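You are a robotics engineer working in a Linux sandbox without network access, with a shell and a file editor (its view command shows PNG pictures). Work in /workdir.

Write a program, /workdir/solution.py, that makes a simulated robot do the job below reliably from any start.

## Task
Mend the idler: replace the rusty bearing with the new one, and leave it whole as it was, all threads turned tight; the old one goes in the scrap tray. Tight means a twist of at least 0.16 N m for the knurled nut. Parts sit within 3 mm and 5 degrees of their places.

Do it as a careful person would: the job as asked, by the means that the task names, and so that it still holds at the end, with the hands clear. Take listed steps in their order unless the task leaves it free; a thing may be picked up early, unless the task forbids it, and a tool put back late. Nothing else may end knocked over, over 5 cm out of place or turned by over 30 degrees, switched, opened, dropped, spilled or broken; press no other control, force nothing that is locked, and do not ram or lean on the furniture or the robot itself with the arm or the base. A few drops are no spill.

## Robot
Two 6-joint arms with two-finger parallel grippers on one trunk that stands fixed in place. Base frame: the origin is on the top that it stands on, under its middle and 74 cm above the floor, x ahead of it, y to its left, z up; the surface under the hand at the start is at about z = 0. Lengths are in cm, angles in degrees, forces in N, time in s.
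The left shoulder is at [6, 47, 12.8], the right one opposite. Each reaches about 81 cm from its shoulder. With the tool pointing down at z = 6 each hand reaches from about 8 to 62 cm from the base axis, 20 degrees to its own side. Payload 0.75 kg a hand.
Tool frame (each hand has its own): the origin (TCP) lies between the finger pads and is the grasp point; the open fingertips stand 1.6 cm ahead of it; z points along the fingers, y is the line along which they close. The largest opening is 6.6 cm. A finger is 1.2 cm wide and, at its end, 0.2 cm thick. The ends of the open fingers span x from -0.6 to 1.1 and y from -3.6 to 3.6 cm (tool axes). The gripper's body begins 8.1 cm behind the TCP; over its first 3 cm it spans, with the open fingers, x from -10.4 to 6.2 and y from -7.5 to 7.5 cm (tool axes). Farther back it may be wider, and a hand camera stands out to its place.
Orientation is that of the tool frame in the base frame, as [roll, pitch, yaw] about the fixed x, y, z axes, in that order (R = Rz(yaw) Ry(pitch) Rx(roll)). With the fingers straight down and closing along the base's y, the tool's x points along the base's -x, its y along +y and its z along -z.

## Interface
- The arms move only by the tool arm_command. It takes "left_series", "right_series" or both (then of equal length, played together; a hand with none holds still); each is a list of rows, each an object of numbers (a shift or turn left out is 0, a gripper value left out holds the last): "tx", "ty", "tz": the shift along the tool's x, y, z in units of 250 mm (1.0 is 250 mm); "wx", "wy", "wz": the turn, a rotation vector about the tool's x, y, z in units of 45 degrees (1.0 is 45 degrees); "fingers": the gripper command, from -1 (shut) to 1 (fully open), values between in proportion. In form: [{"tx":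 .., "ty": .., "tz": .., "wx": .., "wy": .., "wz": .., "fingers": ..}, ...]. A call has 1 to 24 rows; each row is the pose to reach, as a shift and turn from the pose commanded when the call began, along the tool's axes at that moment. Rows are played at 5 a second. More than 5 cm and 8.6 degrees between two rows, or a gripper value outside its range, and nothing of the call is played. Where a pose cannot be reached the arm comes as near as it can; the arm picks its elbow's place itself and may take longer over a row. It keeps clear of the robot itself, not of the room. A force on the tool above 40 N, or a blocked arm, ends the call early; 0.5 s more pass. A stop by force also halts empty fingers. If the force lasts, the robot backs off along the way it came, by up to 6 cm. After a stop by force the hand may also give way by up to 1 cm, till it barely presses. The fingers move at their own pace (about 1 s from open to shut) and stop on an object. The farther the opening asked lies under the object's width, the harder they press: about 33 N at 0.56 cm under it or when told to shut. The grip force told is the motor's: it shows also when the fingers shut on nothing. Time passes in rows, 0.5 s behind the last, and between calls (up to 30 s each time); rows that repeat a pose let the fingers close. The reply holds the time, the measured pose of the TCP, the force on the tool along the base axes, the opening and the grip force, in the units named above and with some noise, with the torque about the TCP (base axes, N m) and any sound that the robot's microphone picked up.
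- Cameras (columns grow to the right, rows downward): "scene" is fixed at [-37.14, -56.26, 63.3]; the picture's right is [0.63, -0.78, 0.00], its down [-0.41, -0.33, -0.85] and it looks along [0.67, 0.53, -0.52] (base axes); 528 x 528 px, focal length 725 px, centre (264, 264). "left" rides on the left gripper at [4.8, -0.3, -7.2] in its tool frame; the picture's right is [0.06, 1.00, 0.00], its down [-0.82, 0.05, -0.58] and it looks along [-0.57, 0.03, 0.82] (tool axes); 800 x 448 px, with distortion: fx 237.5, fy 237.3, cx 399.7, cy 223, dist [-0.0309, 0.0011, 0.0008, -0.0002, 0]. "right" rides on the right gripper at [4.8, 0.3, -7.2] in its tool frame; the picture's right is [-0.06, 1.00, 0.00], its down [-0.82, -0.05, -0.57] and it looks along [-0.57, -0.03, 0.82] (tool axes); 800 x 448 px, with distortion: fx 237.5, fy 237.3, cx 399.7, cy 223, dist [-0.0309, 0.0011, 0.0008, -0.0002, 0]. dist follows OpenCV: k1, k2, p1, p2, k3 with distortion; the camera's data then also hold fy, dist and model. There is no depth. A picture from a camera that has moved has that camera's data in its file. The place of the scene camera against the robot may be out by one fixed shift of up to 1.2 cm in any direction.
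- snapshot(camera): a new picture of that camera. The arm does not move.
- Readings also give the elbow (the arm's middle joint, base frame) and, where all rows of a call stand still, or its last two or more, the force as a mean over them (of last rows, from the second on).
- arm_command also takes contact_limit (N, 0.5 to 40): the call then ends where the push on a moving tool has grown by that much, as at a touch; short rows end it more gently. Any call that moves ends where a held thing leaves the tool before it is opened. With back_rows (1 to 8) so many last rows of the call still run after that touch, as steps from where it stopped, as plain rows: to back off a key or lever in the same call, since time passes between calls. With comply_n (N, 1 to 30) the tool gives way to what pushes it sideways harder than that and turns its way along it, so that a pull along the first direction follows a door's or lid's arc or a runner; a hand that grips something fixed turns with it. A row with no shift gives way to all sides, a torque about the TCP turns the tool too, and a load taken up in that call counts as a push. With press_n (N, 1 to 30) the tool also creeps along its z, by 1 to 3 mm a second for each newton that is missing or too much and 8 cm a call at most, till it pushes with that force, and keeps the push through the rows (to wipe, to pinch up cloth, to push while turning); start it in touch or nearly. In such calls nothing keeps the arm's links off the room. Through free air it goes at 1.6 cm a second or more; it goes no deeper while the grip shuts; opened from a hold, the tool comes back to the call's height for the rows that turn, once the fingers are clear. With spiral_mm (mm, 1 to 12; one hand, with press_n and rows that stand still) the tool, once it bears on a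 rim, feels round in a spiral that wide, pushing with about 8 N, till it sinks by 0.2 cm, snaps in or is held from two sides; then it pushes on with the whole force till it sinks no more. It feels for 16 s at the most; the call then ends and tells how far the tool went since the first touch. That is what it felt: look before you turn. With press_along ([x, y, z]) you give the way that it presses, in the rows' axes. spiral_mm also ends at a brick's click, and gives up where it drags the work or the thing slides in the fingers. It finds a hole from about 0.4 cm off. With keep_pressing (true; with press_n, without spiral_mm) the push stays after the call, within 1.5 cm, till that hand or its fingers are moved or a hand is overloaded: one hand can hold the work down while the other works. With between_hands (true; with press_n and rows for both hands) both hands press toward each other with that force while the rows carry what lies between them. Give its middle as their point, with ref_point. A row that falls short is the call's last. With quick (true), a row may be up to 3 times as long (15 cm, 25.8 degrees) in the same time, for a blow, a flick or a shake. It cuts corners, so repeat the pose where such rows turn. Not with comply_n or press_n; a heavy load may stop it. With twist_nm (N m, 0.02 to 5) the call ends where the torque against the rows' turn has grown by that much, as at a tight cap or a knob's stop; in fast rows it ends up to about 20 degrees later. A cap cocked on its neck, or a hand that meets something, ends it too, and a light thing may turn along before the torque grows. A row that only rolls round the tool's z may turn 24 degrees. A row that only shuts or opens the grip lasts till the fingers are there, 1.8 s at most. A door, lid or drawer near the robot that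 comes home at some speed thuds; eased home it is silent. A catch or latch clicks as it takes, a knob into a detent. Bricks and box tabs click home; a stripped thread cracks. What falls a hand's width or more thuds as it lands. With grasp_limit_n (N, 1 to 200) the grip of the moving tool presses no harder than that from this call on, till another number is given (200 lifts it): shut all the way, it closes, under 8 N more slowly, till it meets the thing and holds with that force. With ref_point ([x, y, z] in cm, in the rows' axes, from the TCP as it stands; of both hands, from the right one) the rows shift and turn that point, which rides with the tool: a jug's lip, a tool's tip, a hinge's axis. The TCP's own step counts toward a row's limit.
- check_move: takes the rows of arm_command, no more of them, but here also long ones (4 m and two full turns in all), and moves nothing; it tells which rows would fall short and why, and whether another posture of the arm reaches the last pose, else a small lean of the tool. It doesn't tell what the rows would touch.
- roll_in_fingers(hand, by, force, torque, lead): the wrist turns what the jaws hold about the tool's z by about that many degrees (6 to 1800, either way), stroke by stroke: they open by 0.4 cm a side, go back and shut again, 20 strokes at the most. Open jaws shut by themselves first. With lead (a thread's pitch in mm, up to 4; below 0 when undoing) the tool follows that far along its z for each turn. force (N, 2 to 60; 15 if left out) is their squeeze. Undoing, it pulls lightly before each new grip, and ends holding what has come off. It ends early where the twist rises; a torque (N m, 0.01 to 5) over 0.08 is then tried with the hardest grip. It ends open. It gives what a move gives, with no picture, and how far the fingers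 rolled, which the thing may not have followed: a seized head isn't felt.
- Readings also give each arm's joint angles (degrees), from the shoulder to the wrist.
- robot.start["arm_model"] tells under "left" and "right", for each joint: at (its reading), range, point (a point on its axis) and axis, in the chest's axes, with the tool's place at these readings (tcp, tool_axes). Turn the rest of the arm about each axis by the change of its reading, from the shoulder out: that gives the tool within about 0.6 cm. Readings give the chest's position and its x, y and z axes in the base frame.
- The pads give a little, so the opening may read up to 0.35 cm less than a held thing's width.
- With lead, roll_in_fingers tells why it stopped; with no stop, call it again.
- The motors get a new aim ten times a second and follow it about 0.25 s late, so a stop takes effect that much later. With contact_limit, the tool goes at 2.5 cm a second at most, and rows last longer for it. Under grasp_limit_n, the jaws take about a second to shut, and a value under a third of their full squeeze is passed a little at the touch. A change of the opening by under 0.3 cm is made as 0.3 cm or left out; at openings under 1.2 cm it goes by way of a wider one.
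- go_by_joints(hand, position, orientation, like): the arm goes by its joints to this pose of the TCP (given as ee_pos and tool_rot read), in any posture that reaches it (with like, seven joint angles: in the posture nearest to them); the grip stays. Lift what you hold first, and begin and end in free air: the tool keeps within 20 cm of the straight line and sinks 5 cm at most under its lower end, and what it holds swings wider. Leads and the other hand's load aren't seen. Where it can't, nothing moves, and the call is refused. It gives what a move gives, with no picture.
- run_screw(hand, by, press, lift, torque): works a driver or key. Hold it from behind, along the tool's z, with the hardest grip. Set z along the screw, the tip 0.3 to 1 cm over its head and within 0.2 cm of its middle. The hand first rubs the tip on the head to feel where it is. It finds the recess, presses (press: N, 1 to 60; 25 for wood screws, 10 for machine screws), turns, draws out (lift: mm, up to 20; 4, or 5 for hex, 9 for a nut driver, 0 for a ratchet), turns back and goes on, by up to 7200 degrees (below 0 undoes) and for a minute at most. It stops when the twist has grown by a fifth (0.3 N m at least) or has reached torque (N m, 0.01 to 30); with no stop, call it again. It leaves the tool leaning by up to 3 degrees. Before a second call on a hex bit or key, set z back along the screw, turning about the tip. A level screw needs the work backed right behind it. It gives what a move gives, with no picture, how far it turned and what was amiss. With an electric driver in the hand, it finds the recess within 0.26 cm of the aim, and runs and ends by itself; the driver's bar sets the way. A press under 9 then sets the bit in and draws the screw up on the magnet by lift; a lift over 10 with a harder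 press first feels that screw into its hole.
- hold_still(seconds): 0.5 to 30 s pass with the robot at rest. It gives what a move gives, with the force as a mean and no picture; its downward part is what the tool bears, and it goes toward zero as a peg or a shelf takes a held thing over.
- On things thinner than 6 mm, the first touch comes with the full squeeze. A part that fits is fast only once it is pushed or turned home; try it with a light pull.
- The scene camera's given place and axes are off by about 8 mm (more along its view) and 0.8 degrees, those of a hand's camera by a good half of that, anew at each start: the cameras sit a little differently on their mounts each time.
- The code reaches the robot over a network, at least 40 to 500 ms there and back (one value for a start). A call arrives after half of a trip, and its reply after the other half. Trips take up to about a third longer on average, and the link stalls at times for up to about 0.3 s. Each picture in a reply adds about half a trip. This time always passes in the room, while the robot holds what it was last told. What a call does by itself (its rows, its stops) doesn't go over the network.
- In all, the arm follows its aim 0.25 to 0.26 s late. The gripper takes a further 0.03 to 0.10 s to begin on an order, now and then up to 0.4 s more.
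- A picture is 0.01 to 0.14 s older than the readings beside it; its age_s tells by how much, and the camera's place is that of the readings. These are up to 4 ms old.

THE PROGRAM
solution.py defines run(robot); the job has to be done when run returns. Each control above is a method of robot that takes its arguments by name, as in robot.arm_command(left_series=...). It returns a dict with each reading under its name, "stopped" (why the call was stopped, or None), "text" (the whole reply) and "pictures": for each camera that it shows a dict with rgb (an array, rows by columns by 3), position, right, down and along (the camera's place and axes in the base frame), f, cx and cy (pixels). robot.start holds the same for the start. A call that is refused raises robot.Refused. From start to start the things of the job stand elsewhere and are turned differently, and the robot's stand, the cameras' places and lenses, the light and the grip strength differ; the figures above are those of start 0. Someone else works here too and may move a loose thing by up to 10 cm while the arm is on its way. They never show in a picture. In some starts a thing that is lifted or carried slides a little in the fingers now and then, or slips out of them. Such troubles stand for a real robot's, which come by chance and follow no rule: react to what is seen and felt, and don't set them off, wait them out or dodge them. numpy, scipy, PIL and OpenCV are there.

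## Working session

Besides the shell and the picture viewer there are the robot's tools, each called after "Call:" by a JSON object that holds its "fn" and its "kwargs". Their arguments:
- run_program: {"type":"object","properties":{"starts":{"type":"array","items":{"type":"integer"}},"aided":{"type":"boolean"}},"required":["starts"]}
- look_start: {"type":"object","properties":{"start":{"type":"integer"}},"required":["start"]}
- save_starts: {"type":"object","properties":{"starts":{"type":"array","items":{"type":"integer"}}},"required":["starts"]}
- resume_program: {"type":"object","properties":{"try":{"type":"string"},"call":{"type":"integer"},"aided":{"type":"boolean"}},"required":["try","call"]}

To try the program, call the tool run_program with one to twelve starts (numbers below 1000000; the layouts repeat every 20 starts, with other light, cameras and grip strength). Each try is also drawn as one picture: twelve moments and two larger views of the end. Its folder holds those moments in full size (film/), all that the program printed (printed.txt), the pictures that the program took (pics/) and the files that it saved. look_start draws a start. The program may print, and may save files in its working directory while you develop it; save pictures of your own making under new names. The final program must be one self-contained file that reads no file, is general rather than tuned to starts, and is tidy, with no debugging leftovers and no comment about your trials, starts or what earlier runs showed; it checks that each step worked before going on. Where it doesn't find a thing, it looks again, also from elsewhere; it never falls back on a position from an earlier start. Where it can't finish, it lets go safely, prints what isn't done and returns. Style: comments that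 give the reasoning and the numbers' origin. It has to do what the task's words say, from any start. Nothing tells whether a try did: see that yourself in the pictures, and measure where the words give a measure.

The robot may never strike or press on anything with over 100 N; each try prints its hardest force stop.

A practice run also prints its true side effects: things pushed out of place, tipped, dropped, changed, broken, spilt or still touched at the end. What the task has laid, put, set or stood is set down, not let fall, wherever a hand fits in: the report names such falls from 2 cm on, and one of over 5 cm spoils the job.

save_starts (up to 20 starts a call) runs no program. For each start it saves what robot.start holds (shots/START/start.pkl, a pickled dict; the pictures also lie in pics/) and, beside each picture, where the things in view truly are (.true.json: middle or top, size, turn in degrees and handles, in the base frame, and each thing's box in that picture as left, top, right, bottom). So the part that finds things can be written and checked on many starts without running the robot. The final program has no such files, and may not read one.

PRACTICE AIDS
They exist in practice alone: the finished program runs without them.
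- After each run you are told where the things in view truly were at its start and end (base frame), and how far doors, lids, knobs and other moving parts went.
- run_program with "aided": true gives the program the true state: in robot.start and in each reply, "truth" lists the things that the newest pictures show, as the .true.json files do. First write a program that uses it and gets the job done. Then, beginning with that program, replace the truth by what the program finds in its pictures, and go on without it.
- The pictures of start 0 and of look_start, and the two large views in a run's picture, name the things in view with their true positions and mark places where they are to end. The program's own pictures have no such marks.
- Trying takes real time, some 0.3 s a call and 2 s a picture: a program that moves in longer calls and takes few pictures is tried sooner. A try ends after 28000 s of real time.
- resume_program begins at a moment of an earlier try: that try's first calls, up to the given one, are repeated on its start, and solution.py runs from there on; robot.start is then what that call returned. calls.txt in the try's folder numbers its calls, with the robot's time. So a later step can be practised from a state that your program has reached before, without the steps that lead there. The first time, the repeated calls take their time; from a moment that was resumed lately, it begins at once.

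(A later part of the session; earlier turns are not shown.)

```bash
            if not 18 < norm(place[:2] - SHOULDER[arm.side][:2]) < 72 or self.leaflet[self.cell(place)] < -3:
                continue
            M = self.spot(self.view(arm, place, 6, height, swing), arm.camera(), part, place, 16)
            if M is not None:
                self.lying[part.name] = M
                return M
        raise Trouble(f'the {part.name} was not found')

    def refit(self, picture, camera, part, M, search=.6):
        """Fits a part whose axis is known. Gives its pose and whether it is there."""
        M, share = fit_part(picture, part, inv(camera) @ M, (1, 1, .4, .3, .3, .01), search)
        return camera @ M, share

    def examine(self, arm, part):
        """A ring seen face-on doesn't show its slant, so it is viewed from two sides,
        and the axis that suits both pictures is taken. Gives None if it has gone."""
        M, views, top = self.lying[part.name], [], part.solid[-1][2]
        face = carry(M, [0, 0, top])
        for swing in (-45, 45):
            views.append((self.view(arm, face, 7, 13, swing), arm.camera()))
        options = [pose(None, face - [0, 0, top])]
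        for picture, camera in views:
            for axis in [np.eye(3)] + [rz(yaw) @ ry(30) for yaw in range(0, 360, 90)]:
                guess = pose(axis, face) @ pose(None, [0, 0, -top])
                options.append(camera @ fit_part(picture, part, inv(camera) @ guess, (1, 1, .5, 15, 15, .01), .8)[0])
        scores = []
        for k, option in enumerate(options):
            fits = [self.refit(*view, part, option, .8) for view in views]
            scores.append((np.mean([share for _, share in fits]) + .06 * (k == 0), k, fits[-1][0]))
        share, _, M = max(scores)
        return M if share > .55 else None

    def measure_held(self, arm, picture=None):
        """Where the part sits in the hand. The jaws centre it and square it along
        their y; it can slide along x and z and swing about y."""
        picture = picture or arm.snap()
        blind, picture.blind = picture.blind, np.zeros_like(picture.blind)
        M, share = fit_part(picture, arm.part, inv(arm.lens()) @ arm.held, (.5, .05, .4, .7, 6, .01), .5)
        picture.blind = blind
        if share > .35:
            arm.held = arm.lens() @ M
        return share > .35

    # Picking up and setting down

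    def grip_pose(self, arm, part, M, yaw, tilt=0., aside=0.):
        """The tool's pose to grip a part at M, its axis `aside` from the fingertips' middle."""
        place = carry(M, [0, 0, part.grip])
        if lean(M) > 8:
            place = carry(M, [0, 0, part.solid[0][2] / 2]) - [0, 0, .05]
        return pose(pointing_down(yaw, tilt), place + rz(yaw) @ [aside, 0, 0])

    def best_yaw(self, arm, part, poses, opening):
        """Of these tool poses the one with most room, and then with the least roll."""
        boxes, P = self.obstacles(arm, part), self.hand(opening)

        def worth(M):
            room = self.clearance(carry(M, P), boxes)
            return (np.minimum(room, 2.5).mean() * 8 + min(room.min(), 1.5)
                    - abs(arm.joints_for(M)[5]) / 150 - lean(M) / 5 - 9 * (abs(arm.joints_for(M)[5]) > 150))

        return max((arm.leaned_in(M, 1.5) for M in poses), key=worth)

    def pick(self, arm, part, aside=0., tilt=0.):
        """Picks a part off the table, and looks again at each stage: it may get moved."""
        opening = part.width + 1.6
        for _ in range(6):
            arm.release(opening)
            M = self.search(arm, part)
            if part is not STACK:
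                M = self.examine(arm, part)
                if M is None:
                    continue
            self.lying[part.name] = M
            yaws = arm.heading(M[:3, 3]) + np.arange(-150, 151, 15)
            if lean(M) > 8:  # it leans on something: close along the line it rocks on
                yaws = azimuth(M[:2, 2]) + np.array([0, 180])
            elif tilt:
                yaws = [arm.heading(M[:3, 3])]
            grasp = self.best_yaw(arm, part, [self.grip_pose(arm, part, M, yaw, tilt, aside) for yaw in yaws], opening)
            offset = grasp[:3, 3] - M[:3, 3]
            self.go(arm, arm.leaned_in(raised(grasp, 5)))
            for height in (5, 2.4, 0, 0):
                goal = arm.leaned_in(raised(grasp, height))
                arm.move(goal, .6)
                if height < 3:
                    arm.settle(goal, .06, .12 if height == 0 else .3)
                M, share = self.refit(arm.snap(), arm.camera(), part, M, .8 if height else .3)
                grasp = pose(grasp[:3, :3], M[:3, 3] + offset)
                if share < .35 or (height == 0 and norm(gap(arm.tool(), grasp)[:3]) < .15):
                    break
            if share >= .35 and arm.grip(part, 30):
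                arm.held = self.in_jaws(arm, M)
                arm.load = 3.6 * (part is STACK)
                arm.move(arm.leaned_in(raised(arm.tool(), 2)), .5)
                if self.measure_held(arm):
                    return
                self.lay(arm, M)
            arm.release(opening)
            arm.move(arm.leaned_in(raised(arm.tool(), 4)))
        raise Trouble(f'the {part.name} could not be picked up')

    @staticmethod
    def in_jaws(arm, M):
        """The pose in the hand of a part that was at M when the jaws shut on it."""
        D = inv(arm.tool()) @ M
        return pose(np.diag([1., -1, -1]) @ ry(azimuth([-D[2, 2], D[0, 2]])), D[:3, 3] * [1, 0, 1])

    def holding_at(self, arm, place, yaw):
        """The tool's pose that holds the part upright with its underside at `place`."""
        return pose(rz(yaw), place) @ inv(arm.held)

    def lay(self, arm, M):
        """Sets the held part down at a place, lowering it until the table bears it."""
        part, place = arm.part, M[:3, 3]
        self.lying[part.name] = pose(None, place)
        poses = [self.holding_at(arm, place, yaw) for yaw in arm.heading(place) + np.arange(-150, 151, 15)]
        if lean(arm.held) > 8 and part is not STACK:  # askew in the hand: it is left to tip flat
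            poses = [pose(pointing_down(azimuth(M[:2, 0])), M[:3, 3]) for M in poses]
        goal = self.best_yaw(arm, part, poses, part.width + 1)
        rim = np.vstack([carry(arm.held, circle(part.solid[0][0], 0, 12)[0]), [0, 0, 0]])
        goal = raised(goal, place[2] - carry(goal, rim)[:, 2].min())
        self.go(arm, arm.leaned_in(raised(goal, 2.5)))
        arm.move(raised(goal, .8), .5)
        if not arm.lower(raised(goal, -1.5)):
            raise Trouble(f'nothing bears the {part.name}')
        self.let_go(arm, part.width + 1)
        arm.move(arm.leaned_in(raised(arm.tool(), 3.5)), .7)

    def let_go(self, arm, width):
        """Takes the push off the hand first, so that it doesn't jump as the jaws open."""
        arm.load = 0.
        arm.way[1:3] = 0
        arm.send([arm.q + arm.lag(arm.q, arm.way)] * 2)
        arm.release(width)

    def free_place(self, radius, arms):
        """A patch of bare wood, handy to the idler, that these arms reach."""
        bare = cv2.morphologyEx(np.uint8(self.wood), cv2.MORPH_CLOSE, np.ones((7, 7)))  # knots are wood too
        P = np.array([[x, y, 0] for x in np.arange(0, 50.) for y in np.arange(-45, 45.)])
        boxes = self.obstacles(self.main) + [(M, 0, 0, r, 9) for M, r in self.reserved]
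        room = np.minimum(distance_transform_edt(bare)[self.cell(P)] * self.CELL, self.clearance(P, [(*b[:4], 99) for b in boxes]))
        from_shaft = norm(P - self.main.bracket()[:3, 3], axis=1)
        cost = 10 * np.maximum(radius - room, 0) + np.maximum(radius + 3 - room, 0) + np.abs(from_shaft - 17) / 4
        for arm in arms:
            reach = norm(P[:, :2] - SHOULDER[arm.side][:2], axis=1)
            limit = 54 if arm is self.main else 60
            cost += 5 * np.maximum(reach - limit, 0) + np.maximum(reach - 46, 0) / 3 + np.maximum(28 - reach, 0)
        return pose(None, P[cost.argmin()])

    # Work at the shaft

    def shaft_pose(self, arm, z, aside=0., yaw=None, tilt=0.):
        """The tool's pose with the fingertips at height z round the shaft."""
        yaw = azimuth(arm.tool()[:2, 0]) if yaw is None else yaw
        return pose(pointing_down(yaw, tilt), arm.on_shaft(z)[:3, 3] + rz(yaw) @ [aside, 0, 0])

    def reach_down(self, arm, part, aside, yaw, tilt=0.):
        """Brings the open jaws down the shaft to a part and shuts them on it."""
        z = part.seat + part.grip
        arm.release(part.width + 1.4)
        self.go(arm, self.shaft_pose(arm, 13, aside, yaw, tilt))
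        self.sight(arm, .1)
        arm.settle(self.shaft_pose(arm, 13, aside, yaw, tilt), .1, .4)
        if z < 9:
            arm.move(self.shaft_pose(arm, z + 2.5, aside, yaw, tilt))
            self.sight(arm, needed=False)
        arm.move(self.shaft_pose(arm, z, aside, yaw, tilt), .4)
        self.sight(arm, needed=False)
        arm.settle(self.shaft_pose(arm, z, aside, yaw, tilt), .06, .1)
        if not arm.grip(part, FULL_GRIP):
            raise Trouble(f'the jaws missed the {part.name}')
        arm.held = self.in_jaws(arm, arm.on_shaft(part.seat))

    def height_on_shaft(self, arm, picture, part, z):
        """The height of a part's underside on the shaft, or None if it isn't seen there."""
        picture.blind[:] = 0
        fits = [fit_part(picture, part, inv(arm.camera()) @ arm.on_shaft(z + dz), (.04, .04, .3, .5, .5, .01))
                for dz in (0, -.3, .3)]
        M, share = max(fits, key=lambda fit: fit[1])
        return (arm.camera() @ M)[2, 3] if share > .35 else None

    def regrip_nut(self, arm, z, roll, aside, newtons):
        """Winds the open jaws back to `roll` and takes the nut anew. Gives its height."""
        arm.release(4)
        arm.settle(self.shaft_pose(arm, z + NUT.grip, TIP[0]), .1, .2)
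        arm.roll(roll - arm.q[5])
        seen = self.height_on_shaft(arm, self.sight(arm, .05), NUT, z)
        z = z if seen is None else seen
        arm.settle(self.shaft_pose(arm, z + NUT.grip, aside), .07, .15)
        if not arm.grip(NUT, newtons):
            raise Trouble('the jaws missed the nut')
        arm.held = self.in_jaws(arm, arm.on_shaft(z))
        return z

    def nut_is_free(self, arm):
        """Pulls lightly: a nut that is off its thread comes up with the hand."""
        start = arm.tool()
        arm.play([raised(start, dz) for dz in (.1, .2, .3, .38)], free=False)
        free = arm.tool()[2, 3] - start[2, 3] > .24
        if not free:
            arm.play([start], free=False)
        return free

    def unscrew(self):
        arm, z = self.main, NUT.seat
        self.reach_down(arm, NUT, 0, arm.heading(arm.bracket()[:3, 3]))
        arm.roll(-50, 3)
        for _ in range(14):
            z = self.regrip_nut(arm, z, ROLL_LIMIT, TIP[0] - .05, 18)
            arm.roll(-2 * ROLL_LIMIT)
            z += .115
            if z > 10.7 and self.nut_is_free(arm):
                break
        else:
            raise Trouble('the nut does not come off')
        self.mounted.remove(NUT)
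        arm.move(arm.leaned_in(raised(arm.tool(), 1.2), -.4), .4)
        self.measure_held(arm)
        self.lay(arm, self.free_place(4.5, [arm]))

    def stack_tilt(self):
        """How far the hand has to lean to lift the pulley clear of the stud."""
        arm = self.main
        top = self.shaft_pose(arm, STUD_TOP + STACK.grip + 1.5, 0, arm.heading(arm.bracket()[:3, 3]))
        return round(lean(arm.leaned_in(top, .8)))

    def shaft_yaw(self, arm, tilt=0.):
        """The pulley hides all of the plate but its ends, so the camera goes over one."""
        heading = arm.heading(arm.bracket()[:3, 3])
        return heading if tilt else heading + wrap(2 * (azimuth(arm.bracket()[:2, 0]) - heading)) / 2

    def lift_stack(self):
        arm, tilt = self.main, self.stack_tilt()
        self.reach_down(arm, STACK, .1, self.shaft_yaw(arm, tilt), tilt)
        self.mounted.remove(STACK)
        arm.load = 3.6
        self.slide(arm, STUD_TOP + 1.2, 0)
        self.measure_held(arm)
        self.lay(arm, self.free_place(7, [arm]))

    def slide(self, arm, z, wiggle):
        """Moves the held part along the shaft to height z. Twisting to and fro turns
        most of a tight fit's drag sideways, so the loose bracket stays on the table."""
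        yaw, push = azimuth(arm.tool()[:2, 0]), np.zeros(6)
        now = (arm.tool() @ arm.held)[2, 3]
        for _ in range(16):
            if abs(z - now) < .12:
                break
            to = now + np.clip(z - now, -1.2, 1.2)
            angles = np.r_[np.tile([.5, 1, .5, 0, -.5, -1, -.5, 0], 2), 0, 0] * wiggle if wiggle else np.zeros(5)
            heights = now + (to - now) * np.minimum(np.arange(1, len(angles) + 1) / (len(angles) - 1), 1)
            path = [arm.joints_for(self.holding_at(arm, arm.on_shaft(h)[:3, 3], yaw)) for h in heights]
            arm.way = np.sign(path[-1] - path[0]) * (np.abs(path[-1] - path[0]) > .05)
            arm.send([q + arm.lag(q, arm.way) + push + [0, 0, 0, 0, 0, angle] for q, angle in zip(path, angles)], quick=True)
            push += .5 * (path[-1] - arm.q) * [1, 1, 1, 1, 1, 0]
            before, now = now, (arm.tool() @ arm.held)[2, 3]
            self.sight(arm, .05, needed=False)
            if abs(now - before) < .1 and abs(z - now) < .5:
                break
        return now

    def pull_bearing(self):
        arm = self.main
        self.reach_down(arm, OLD, .15, arm.heading(arm.bracket()[:3, 3]))
        self.mounted.remove(OLD)
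        self.slide(arm, STUD_TOP + .6, 40)
        arm.move(arm.leaned_in(raised(arm.tool(), .8), -.4), .4)
        self.measure_held(arm)

    def reaches_table(self, arm, M):
        return norm(M[:2, 3] - SHOULDER[arm.side][:2]) < 56

    def scrap(self):
        arm = self.main
        if not self.reaches_table(arm, self.tray):
            self.lay(arm, self.reserved.pop()[0])
            self.rest(arm)
            arm = self.helper
            self.pick(arm, OLD)
        _, self.tray = self.seek_slab(arm, self.tray, TRAY, 'red', 'scrap tray')
        self.lay(arm, raised(self.tray, .4))
        if arm is self.helper:
            self.rest(arm)

    def bring_spare(self):
        self.reserved = [(self.free_place(5, self.arms.values()), 4)]
        if not self.reaches_table(self.main, self.lying[NEW.name]):
            self.pick(self.helper, NEW)
            self.lay(self.helper, self.reserved.pop()[0])
            self.rest(self.helper)

    def pick_upright(self, arm, part, aside, tilt=0.):
        for _ in range(4):
            self.pick(arm, part, aside, tilt)
            if abs(lean(arm.held) - tilt) < 3:
                return
            self.lay(arm, self.free_place(part.solid[0][0] + 3, [arm]))
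        raise Trouble(f'the {part.name} does not sit straight in the jaws')

    def hover(self, arm, z, yaw):
        """Holds the part exactly over the shaft, its underside at height z."""
        for _ in range(4):
            self.measure_held(arm, self.sight(arm, .03, needed=False))
            goal = self.holding_at(arm, arm.on_shaft(z)[:3, 3], yaw)
            if norm(gap(arm.tool(), goal)[:2]) < .04:
                return
            arm.settle(goal, .03, .15)

    def seat(self, part):
        arm, tilt = self.main, self.stack_tilt() * (part is STACK)
        self.pick_upright(arm, part, .28, tilt)
        yaw = self.shaft_yaw(arm, tilt) if part is STACK else arm.heading(arm.bracket()[:3, 3])
        self.go(arm, self.holding_at(arm, arm.on_shaft(STUD_TOP + 1.2)[:3, 3], yaw))
        del self.lying[part.name]
        self.sight(arm, .1, needed=False)
        arm.move(self.holding_at(arm, arm.on_shaft(STUD_TOP + .4)[:3, 3], yaw), .4)
        self.hover(arm, STUD_TOP + .3, yaw)
        arm.move(self.holding_at(arm, arm.on_shaft(SHAFT_STEP + .4)[:3, 3], yaw), .25, free=False)
        self.hover(arm, SHAFT_STEP + .35, yaw)
        arm.lower(self.holding_at(arm, arm.on_shaft(SHAFT_STEP - 1)[:3, 3], yaw))
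        self.slide(arm, part.seat - .2, 0 if part is STACK else 30)
        self.let_go(arm, part.width + 1.2)
        self.mounted.append(part)
        arm.move(self.shaft_pose(arm, 13, .28, None, tilt))
        self.sight(arm, .1)

    def screw_on(self):
        arm = self.main
        self.pick_upright(arm, NUT, TIP[0] - .05)
        yaw = arm.heading(arm.bracket()[:3, 3]) + 160
        self.go(arm, self.holding_at(arm, arm.on_shaft(STUD_TOP + 1)[:3, 3], yaw))
        del self.lying[NUT.name]
        self.sight(arm, .1)
        self.hover(arm, STUD_TOP + .4, yaw)
        arm.lower(self.holding_at(arm, arm.on_shaft(STUD_TOP - .8)[:3, 3], yaw), .1, .15)
        arm.roll(2 * ROLL_LIMIT, 15, twist_nm=.12)
        if self.nut_is_free(arm):
            raise Trouble('the thread did not take')
        self.mounted.append(NUT)
        z = STUD_TOP - .15
        for _ in range(12):
            z = self.regrip_nut(arm, z, -ROLL_LIMIT, TIP[0] - .05, 18)
            if arm.roll(2 * ROLL_LIMIT, 20 if z > 10.3 else 14, twist_nm=.1) < 300:
                break
            z -= .115
        self.regrip_nut(arm, NUT.seat, -20, 0, FULL_GRIP)
        for _ in range(20):
            arm.roll(4, 2)
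            if abs(arm.twist) > .3:
                break
        self.let_go(arm, 4.5)
        arm.move(arm.leaned_in(raised(arm.tool(), 2.5)))
        self.rest(arm)

    def steps(self):
        return [('survey', self.survey), ('spare', self.bring_spare), ('unscrew', self.unscrew), ('stack off', self.lift_stack),
                ('pull', self.pull_bearing), ('scrap', self.scrap), ('new on', lambda: self.seat(NEW)),
                ('stack on', lambda: self.seat(STACK)), ('nut on', self.screw_on)]
EOF
cat > dev/harness.py <<'EOF'


# ======================= DEV HARNESS =======================
import pickle, traceback, sys, functools
np.set_printoptions(precision=2, suppress=True, linewidth=220)
class Proxy:
    def __init__(s, robot, n=0):
        s.r, s.n, s.start, s.Refused, s.truth, s.t = robot, n, robot.start, robot.Refused, {}, 0
        s.note(robot.start)
    def note(s, r):
        s.t = r.get('t', s.t); s.last = r
        for t in r.get('truth') or []:
            if 'centre' in t: s.truth[t['name']] = dict(t, n=s.n)
    def __getattr__(s, k):
        f = getattr(s.r, k)
        def g(**kw):
            r = f(**kw); s.n += 1; s.note(r); return r
        return g
TRACE = open('trace.txt', 'w'); LOG = []; CALLS = []; DEPTH = [0]; PX = [None]; JOB = [None]
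def trace(*a):
    print(f'{PX[0].n:4d} {PX[0].t:6.1f} ' + '  ' * DEPTH[0], *a, file=TRACE, flush=True)
def brief(v):
    if isinstance(v, Arm): return v.side
    if isinstance(v, Part): return v.name
    if isinstance(v, Picture): return 'pic'
    if isinstance(v, np.ndarray): return f'{v[:3,3]}/{lean(v):.1f}' if v.shape == (4, 4) else str(v)
    if isinstance(v, (float, np.floating)): return f'{v:.2f}'
    if isinstance(v, tuple) and len(v) < 4: return '(' + ','.join(map(brief, v)) + ')'
    if isinstance(v, (list, type({}.values()))): return f'[{len(v)}]'
    return str(v)[:60]
def tipof(a):
    B = a.bracket()[:3, 3] if a.anchor is not None else 0
    return f'tip {a.tool()[:3,3]-B} lean {lean(a.tool()):.1f} q5 {a.q[5]:.0f} open {a.opening:.2f} Mz {a.twist:.2f}' + (f' part {(a.tool()@a.held)[:3,3]-B}/{lean(a.tool()@a.held):.1f}' if a.part and a.held is not None else '') + (f' STOP {a.stopped}' if a.stopped else '')
def traced(cls, name, head=False):
    f = getattr(cls, name)
    @functools.wraps(f)
    def g(self, *a, **k):
        arm = self if isinstance(self, Arm) else next((x for x in a if isinstance(x, Arm)), None)
        args = ', '.join([brief(x) for x in a] + [f'{n}={brief(v)}' for n, v in k.items()])
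        if head: trace(f'> {name}({args})')
        DEPTH[0] += 1
        try: r = f(self, *a, **k)
        finally: DEPTH[0] -= 1
        trace(f'< {name}' if head else f'{name}({args})', '=', brief(r), tipof(arm) if arm else '', f'held {brief(arm.held)}' if name == 'measure_held' else '')
        return r
    setattr(cls, name, g)
for n in 'settle lower roll grip release move'.split(): traced(Arm, n)
for n in HEADS.split(): traced(Job, n, True)
for n in LINES.split(): traced(Job, n)
_snap, _call, _sight = Arm.snap, Arm.call, Arm.sight
SEEN = {}
def snap(self):
    p = _snap(self); P = PX[0]
    LOG.append(dict(n=P.n, side=self.side, cam=self.camera(), tool=self.tool(), B=None if self.anchor is None else self.bracket(), open=self.opening, mount=self.mount, lens=self.lens(), held=self.held, part=self.part and self.part.name, truth=P.last.get('truth'), fn=sys._getframe(1).f_code.co_name + '/' + sys._getframe(2).f_code.co_name))
    for k, t in P.truth.items():
        if t['n'] == P.n and 'leaflet' not in k:
            v = (t['centre'], t['tilt'], t['yaw'] if 'brack' in k or 'nut' in k else 0)
            if SEEN.get(k) != v: SEEN[k] = v; trace('      TRUE', k, *v)
    return p
def call(self, rows, **kw):
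    try: _call(self, rows, **kw)
    finally:
        r = PX[0].last; h = self.side
        CALLS.append(dict(n=PX[0].n, side=h, q=self.q, qc=self.command, way=self.way.copy(), F=r.get(h + '_mean force', r[h + '_force']), M=r[h + '_wrist_torque'], load=self.load, part=self.part and self.part.name))
        if self.stopped: trace('STOPPED', self.stopped, 'F', r[h + '_force'])
        for l in r['text'].split('\n'):
            if any(w in l.lower() for w in ('sound', 'thud', 'click', 'crack', 'heard')): trace('SOUND', l[:150])
        if VERBOSE and self.part: trace('   .', tipof(self), 'F', np.array(r.get(h + '_mean force', r[h + '_force'])))
def sight(self, *a, **k):
    b = inv(self.bracket()) @ self.tool(); r = _sight(self, *a, **k); d = (inv(self.bracket()) @ self.tool())[:3, 3] - b[:3, 3]
    trace('sighted', r, 'shift', d)
    if LOG: LOG[-1].update(cam=self.camera(), tool=self.tool(), B=self.bracket(), mount=self.mount, lens=self.lens())
    return r
Arm.snap, Arm.call, Arm.sight = snap, call, sight
def dump(job):
    d = dict(job.__dict__); d.pop('robot'); arms = d.pop('arms')
    enc = lambda v: ('part', v.name) if isinstance(v, Part) else ('arm', v.side) if isinstance(v, Arm) else ('list', [enc(x) for x in v]) if isinstance(v, list) else ('raw', v)
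    d.pop('parts', None)
    return dict(n=PX[0].n, job={k: enc(v) for k, v in d.items()}, arms={h: {k: enc(v) for k, v in a.__dict__.items() if k != 'robot'} for h, a in arms.items()})
def restore(robot, S):
    ini = Arm.__init__; Arm.__init__ = lambda s, r, h: None
    job = Job(robot); Arm.__init__ = ini
    dec = lambda e: job.parts[e[1]] if e[0] == 'part' else job.arms[e[1]] if e[0] == 'arm' else [dec(x) for x in e[1]] if e[0] == 'list' else e[1]
    for h, a in job.arms.items(): a.__dict__.update({k: dec(v) for k, v in S['arms'][h].items()}, robot=robot)
    job.__dict__.update({k: dec(v) for k, v in S['job'].items()})
    return job
def run(robot):
    S = pickle.load(open(RESUME[0] + '/ck_' + RESUME[1].replace(' ', '_') + '.pkl', 'rb')) if RESUME else None
    P = PX[0] = Proxy(robot, S['n'] if S else 0)
    job = JOB[0] = restore(P, S) if S else Job(P)
    steps = job.steps()
    if S: steps = steps[[n for n, _ in steps].index(RESUME[1]):]
    try:
        for name, step in steps:
            pickle.dump(dump(job), open('ck_' + name.replace(' ', '_') + '.pkl', 'wb'))
            trace('=====', name); print(f'{name}@{P.n}', end=' ')
            step()
            if name == UNTIL: break
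        print('DONE', P.n, P.t)
    except Exception as e:
        trace(traceback.format_exc()); print('FAILED', P.n, repr(e))
    pickle.dump(dict(pics=LOG, calls=CALLS), open('log.pkl', 'wb'))
EOF
cat > dev/build.py <<'EOF'
import sys,pickle,os
# build.py [final] | [resume=TRY:STEP] [until=STEP] [verbose]
opt=dict((a.split('=')+[''])[:2] for a in sys.argv[1:])
s=''.join(open(f'/workdir/src/{f}.py').read() for f in ('a_geo','b_vis','c_arm','d_job'))
if 'final' not in opt:
    res=None
    if 'resume' in opt:
        t,st=opt['resume'].split(':'); res=('/workdir/runs/'+t,st.replace('_',' '))
        print('call',pickle.load(open(f'{res[0]}/ck_{st}.pkl','rb'))['n'])
    s+=f"\nRESUME={res!r}; UNTIL={opt.get('until','').replace('_',' ')!r}; VERBOSE={'verbose' in opt}\n"
    s+=open('/workdir/dev/traced.py').read()+open('/workdir/dev/harness.py').read()
    if 'extra' in opt: s+=open('/workdir/dev/'+opt['extra']).read()
open('/workdir/solution.py','w').write(s); compile(s,'solution.py','exec')
EOF
cat > dev/traced.py <<'EOF'
HEADS='calibrate search examine pick lay reach_down regrip_nut slide hover let_go'
LINES='go spot_slab spot measure_held free_place height_on_shaft nut_is_free best_yaw'
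EOF
python3 dev/build.py until=survey && python3 -m pyflakes solution.py 2>&1 | head; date
```

```text
python3.13: No module named pyflakes
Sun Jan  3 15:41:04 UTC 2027
```

```bash
cd /workdir && python3 dev/build.py
```

```text
(no output)
```

Call:
{"fn": "run_program", "kwargs": {"starts": [1,2], "aided": true}}

```text
start 1: the program ran to its end; ended at 77 s after 35 calls; force stops 0; side effects: none; picture: runs/017_start1/film.png
truly, at the start (base frame, cm): idler bracket middle [21.3, 5.1, 5.5], turned -130.0 degrees; new bearing middle [40.4, 29.0, 1.5], turned -142.0 degrees; step pulley middle [21.3, 5.1, 6.4], turned -130.0 degrees; flanged bush middle [21.3, 5.1, 8.4], turned -130.0 degrees; end washer middle [21.3, 5.1, 9.9], turned -130.0 degrees; knurled nut middle [21.3, 5.1, 10.9], turned -130.0 degrees; scrap top [32.1, -24.5, 0.4], turned -89.0 degrees; scrap tray middle [32.1, -24.5, 1.3], turned -89.0 degrees; pulley leaflet middle [55.7, -0.7, 13.3], turned -97.0 degrees; spares board middle [42.7, 35.7, 0.8], turned -86.0 degrees
truly, at the end (base frame, cm): idler bracket middle [21.3, 5.1, 5.5], turned -130.0 degrees; new bearing middle [40.4, 29.0, 1.5], turned -142.0 degrees; step pulley middle [21.3, 5.1, 6.4], turned -130.0 degrees; flanged bush middle [21.3, 5.1, 8.4], turned -130.0 degrees; end washer middle [21.3, 5.1, 9.9], turned -130.0 degrees; knurled nut middle [21.3, 5.1, 10.9], turned -130.0 degrees; scrap top [32.1, -24.5, 0.4], turned -89.0 degrees; pulley leaflet middle [55.7, -0.7, 13.3], turned -97.0 degrees; scrap tray middle [32.1, -24.5, 1.3], turned -89.0 degrees; spares board middle [42.7, 35.7, 0.8], turned -86.0 degrees
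survey@0 spare@31 FAILED 35 Trouble('the new bearing was not found')

start 2: the program ran to its end; ended at 921 s after 550 calls; force stops 0; side effects: none; picture: runs/017_start2/film.png
truly, at the start (base frame, cm): idler bracket middle [19.1, -6.1, 5.5], turned -112.0 degrees; new bearing middle [27.9, 32.7, 1.5], turned 116.0 degrees; step pulley middle [19.1, -6.1, 6.4], turned -112.0 degrees; end washer middle [19.1, -6.1, 9.9], turned -112.0 degrees; knurled nut middle [19.1, -6.1, 10.9], turned -112.0 degrees; scrap top [23.8, -25.4, 0.4], turned -63.0 degrees; scrap tray middle [23.8, -25.4, 1.3], turned -63.0 degrees; spares board middle [27.3, 38.4, 0.8], turned -67.0 degrees; pulley leaflet middle [45.4, 4.1, 13.3], turned -94.0 degrees
truly, at the end (base frame, cm): idler bracket middle [19.1, -6.1, 5.5], turned -111.0 degrees; new bearing middle [19.1, -6.1, 3.4], turned 161.0 degrees; step pulley middle [19.1, -6.1, 6.4], turned -112.0 degrees; end washer middle [19.1, -6.1, 9.9], turned -112.0 degrees; knurled nut middle [19.1, -6.1, 10.9], turned 23.0 degrees; rusty bearing middle [23.8, -25.4, 1.0], turned -132.0 degrees; scrap top [23.8, -25.4, 0.4], turned -63.0 degrees; spares board middle [27.3, 38.4, 0.8], turned -67.0 degrees; scrap tray middle [23.8, -25.4, 1.3], turned -63.0 degrees
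survey@0 spare@25 unscrew@61 stack off@181 pull@228 scrap@261 new on@278 stack on@350 nut on@425 DONE 550 921.0
```

```bash
cd /workdir; grep -v TRUE runs/017_start1/trace.txt | cut -c1-170 | tail -42 | head -34; ls runs/017_start2 | head -30; cat runs/017_start2/printed.txt | head
```

```text
  17   38.7  < calibrate = None tip [ 1.66  4.14 17.68] lean 1.9 q5 45 open 6.60 Mz 0.00 
  18   43.7  go(left, [25.86 -3.28 25.97]/25.2) = None tip [ 5.32 -8.13 26.22] lean 25.3 q5 1 open 6.60 Mz 0.00 
  19   43.7  spot_slab(pic, [23.07  3.7  32.23]/60.7, [ 34.03 -24.25], (7.00,5.00,0.90), brown, 30) = ([ 31.65 -25.4    0.  ]/0.0,0.26)  
  20   45.1  go(left, [24.21 -4.16 25.97]/25.2) = None tip [ 3.6  -8.98 26.17] lean 25.3 q5 0 open 6.60 Mz -0.03 
  21   45.1  spot_slab(pic, [21.58  2.94 32.18]/60.7, [ 31.65 -25.4 ], (7.00,5.00,0.90), brown, 30) = ([ 31.68 -25.35   0.  ]/0.0,0.25)  
  22   49.6  go(left, [24.27 32.98 23.36]/0.0) = None tip [ 3.72 28.2  23.32] lean 0.3 q5 1 open 6.60 Mz 0.02 
  23   49.6  spot_slab(pic, [20.88 35.59 31.94]/35.6, [28. 30.], (7.00,5.00,0.90), brown, 30) = ([41.8 35.4  0. ]/0.0,0.62)  
  24   52.4  go(left, [37.28 36.95 23.36]/0.0) = None tip [16.58 31.95 23.48] lean 0.6 q5 1 open 6.60 Mz -0.01 
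  25   52.4  spot_slab(pic, [33.08 38.13 32.09]/35.7, [41.8 35.4], (7.00,5.00,0.90), brown, 30) = ([42.1 35.7  0. ]/0.0,0.85)  
  26   56.4  go(left, [15.53 17.38 25.36]/0.0) = None tip [-4.96 12.53 25.49] lean 0.1 q5 1 open 6.60 Mz -0.02 
  28   60.5  go(left, [30. 47. 24.]/0.0) = None tip [ 9.38 42.09 23.91] lean 0.4 q5 1 open 6.60 Mz -0.05 
  28   60.5  > search(left, new bearing)
  29   64.1    go(left, [40.43 36.31 15.36]/0.0) = None tip [19.89 31.36 15.34] lean 0.1 q5 1 open 6.60 Mz 0.03 
  30   64.1    spot(pic, [36.42 37.43 23.98]/35.4, new bearing, [42.1 35.7  0. ], 16) = [57.41 21.43  1.11]/57.8  
  30   64.1  < search = [57.41 21.43  1.11]/57.8 tip [19.89 31.36 15.34] lean 0.1 q5 1 open 6.60 Mz 0.03 
  31   68.4  go(left, [30. 47. 24.]/0.0) = None tip [ 9.37 42.08 23.88] lean 0.6 q5 1 open 6.60 Mz 0.06 
  31   68.4  ===== spare
  31   68.4  free_place(5, [2]) = [ 6. 13.  0.]/0.0  
  31   68.4  > pick(right, new bearing)
  32   70.0    release(4.45) = None tip [  7.76 -52.34  23.86] lean 0.4 q5 -0 open 4.40 Mz -0.01 
  32   70.0    > search(right, new bearing)
  34   76.4      go(right, [41.26 -5.81 16.78]/10.4) = None tip [ 18.89 -10.94  16.86] lean 10.7 q5 -1 open 4.40 Mz 0.01 
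  35   76.4      spot(pic, [37.01 -9.19 24.06]/46.1, new bearing, [45.41  0.65  1.11], 16) = None  
  35   76.4  Traceback (most recent call last):
  File "solution.py", line 1381, in run
    step()
    ~~~~^^
  File "solution.py", line 1210, in bring_spare
    self.pick(self.helper, NEW)
    ~~~~~~~~~^^^^^^^^^^^^^^^^^^
  File "solution.py", line 1326, in g
    try: r = f(self, *a, **k)
             ~^^^^^^^^^^^^^^^
  File "solution.py", line 990, in pick
calls.txt
ck_new_on.pkl
ck_nut_on.pkl
ck_pull.pkl
ck_scrap.pkl
ck_spare.pkl
ck_stack_off.pkl
ck_stack_on.pkl
ck_survey.pkl
ck_unscrew.pkl
film
film.png
log.pkl
pics
printed.txt
solution.py
trace.txt
survey@0 spare@25 unscrew@61 stack off@181 pull@228 scrap@261 new on@278 stack on@350 nut on@425 DONE 550 921.0
```

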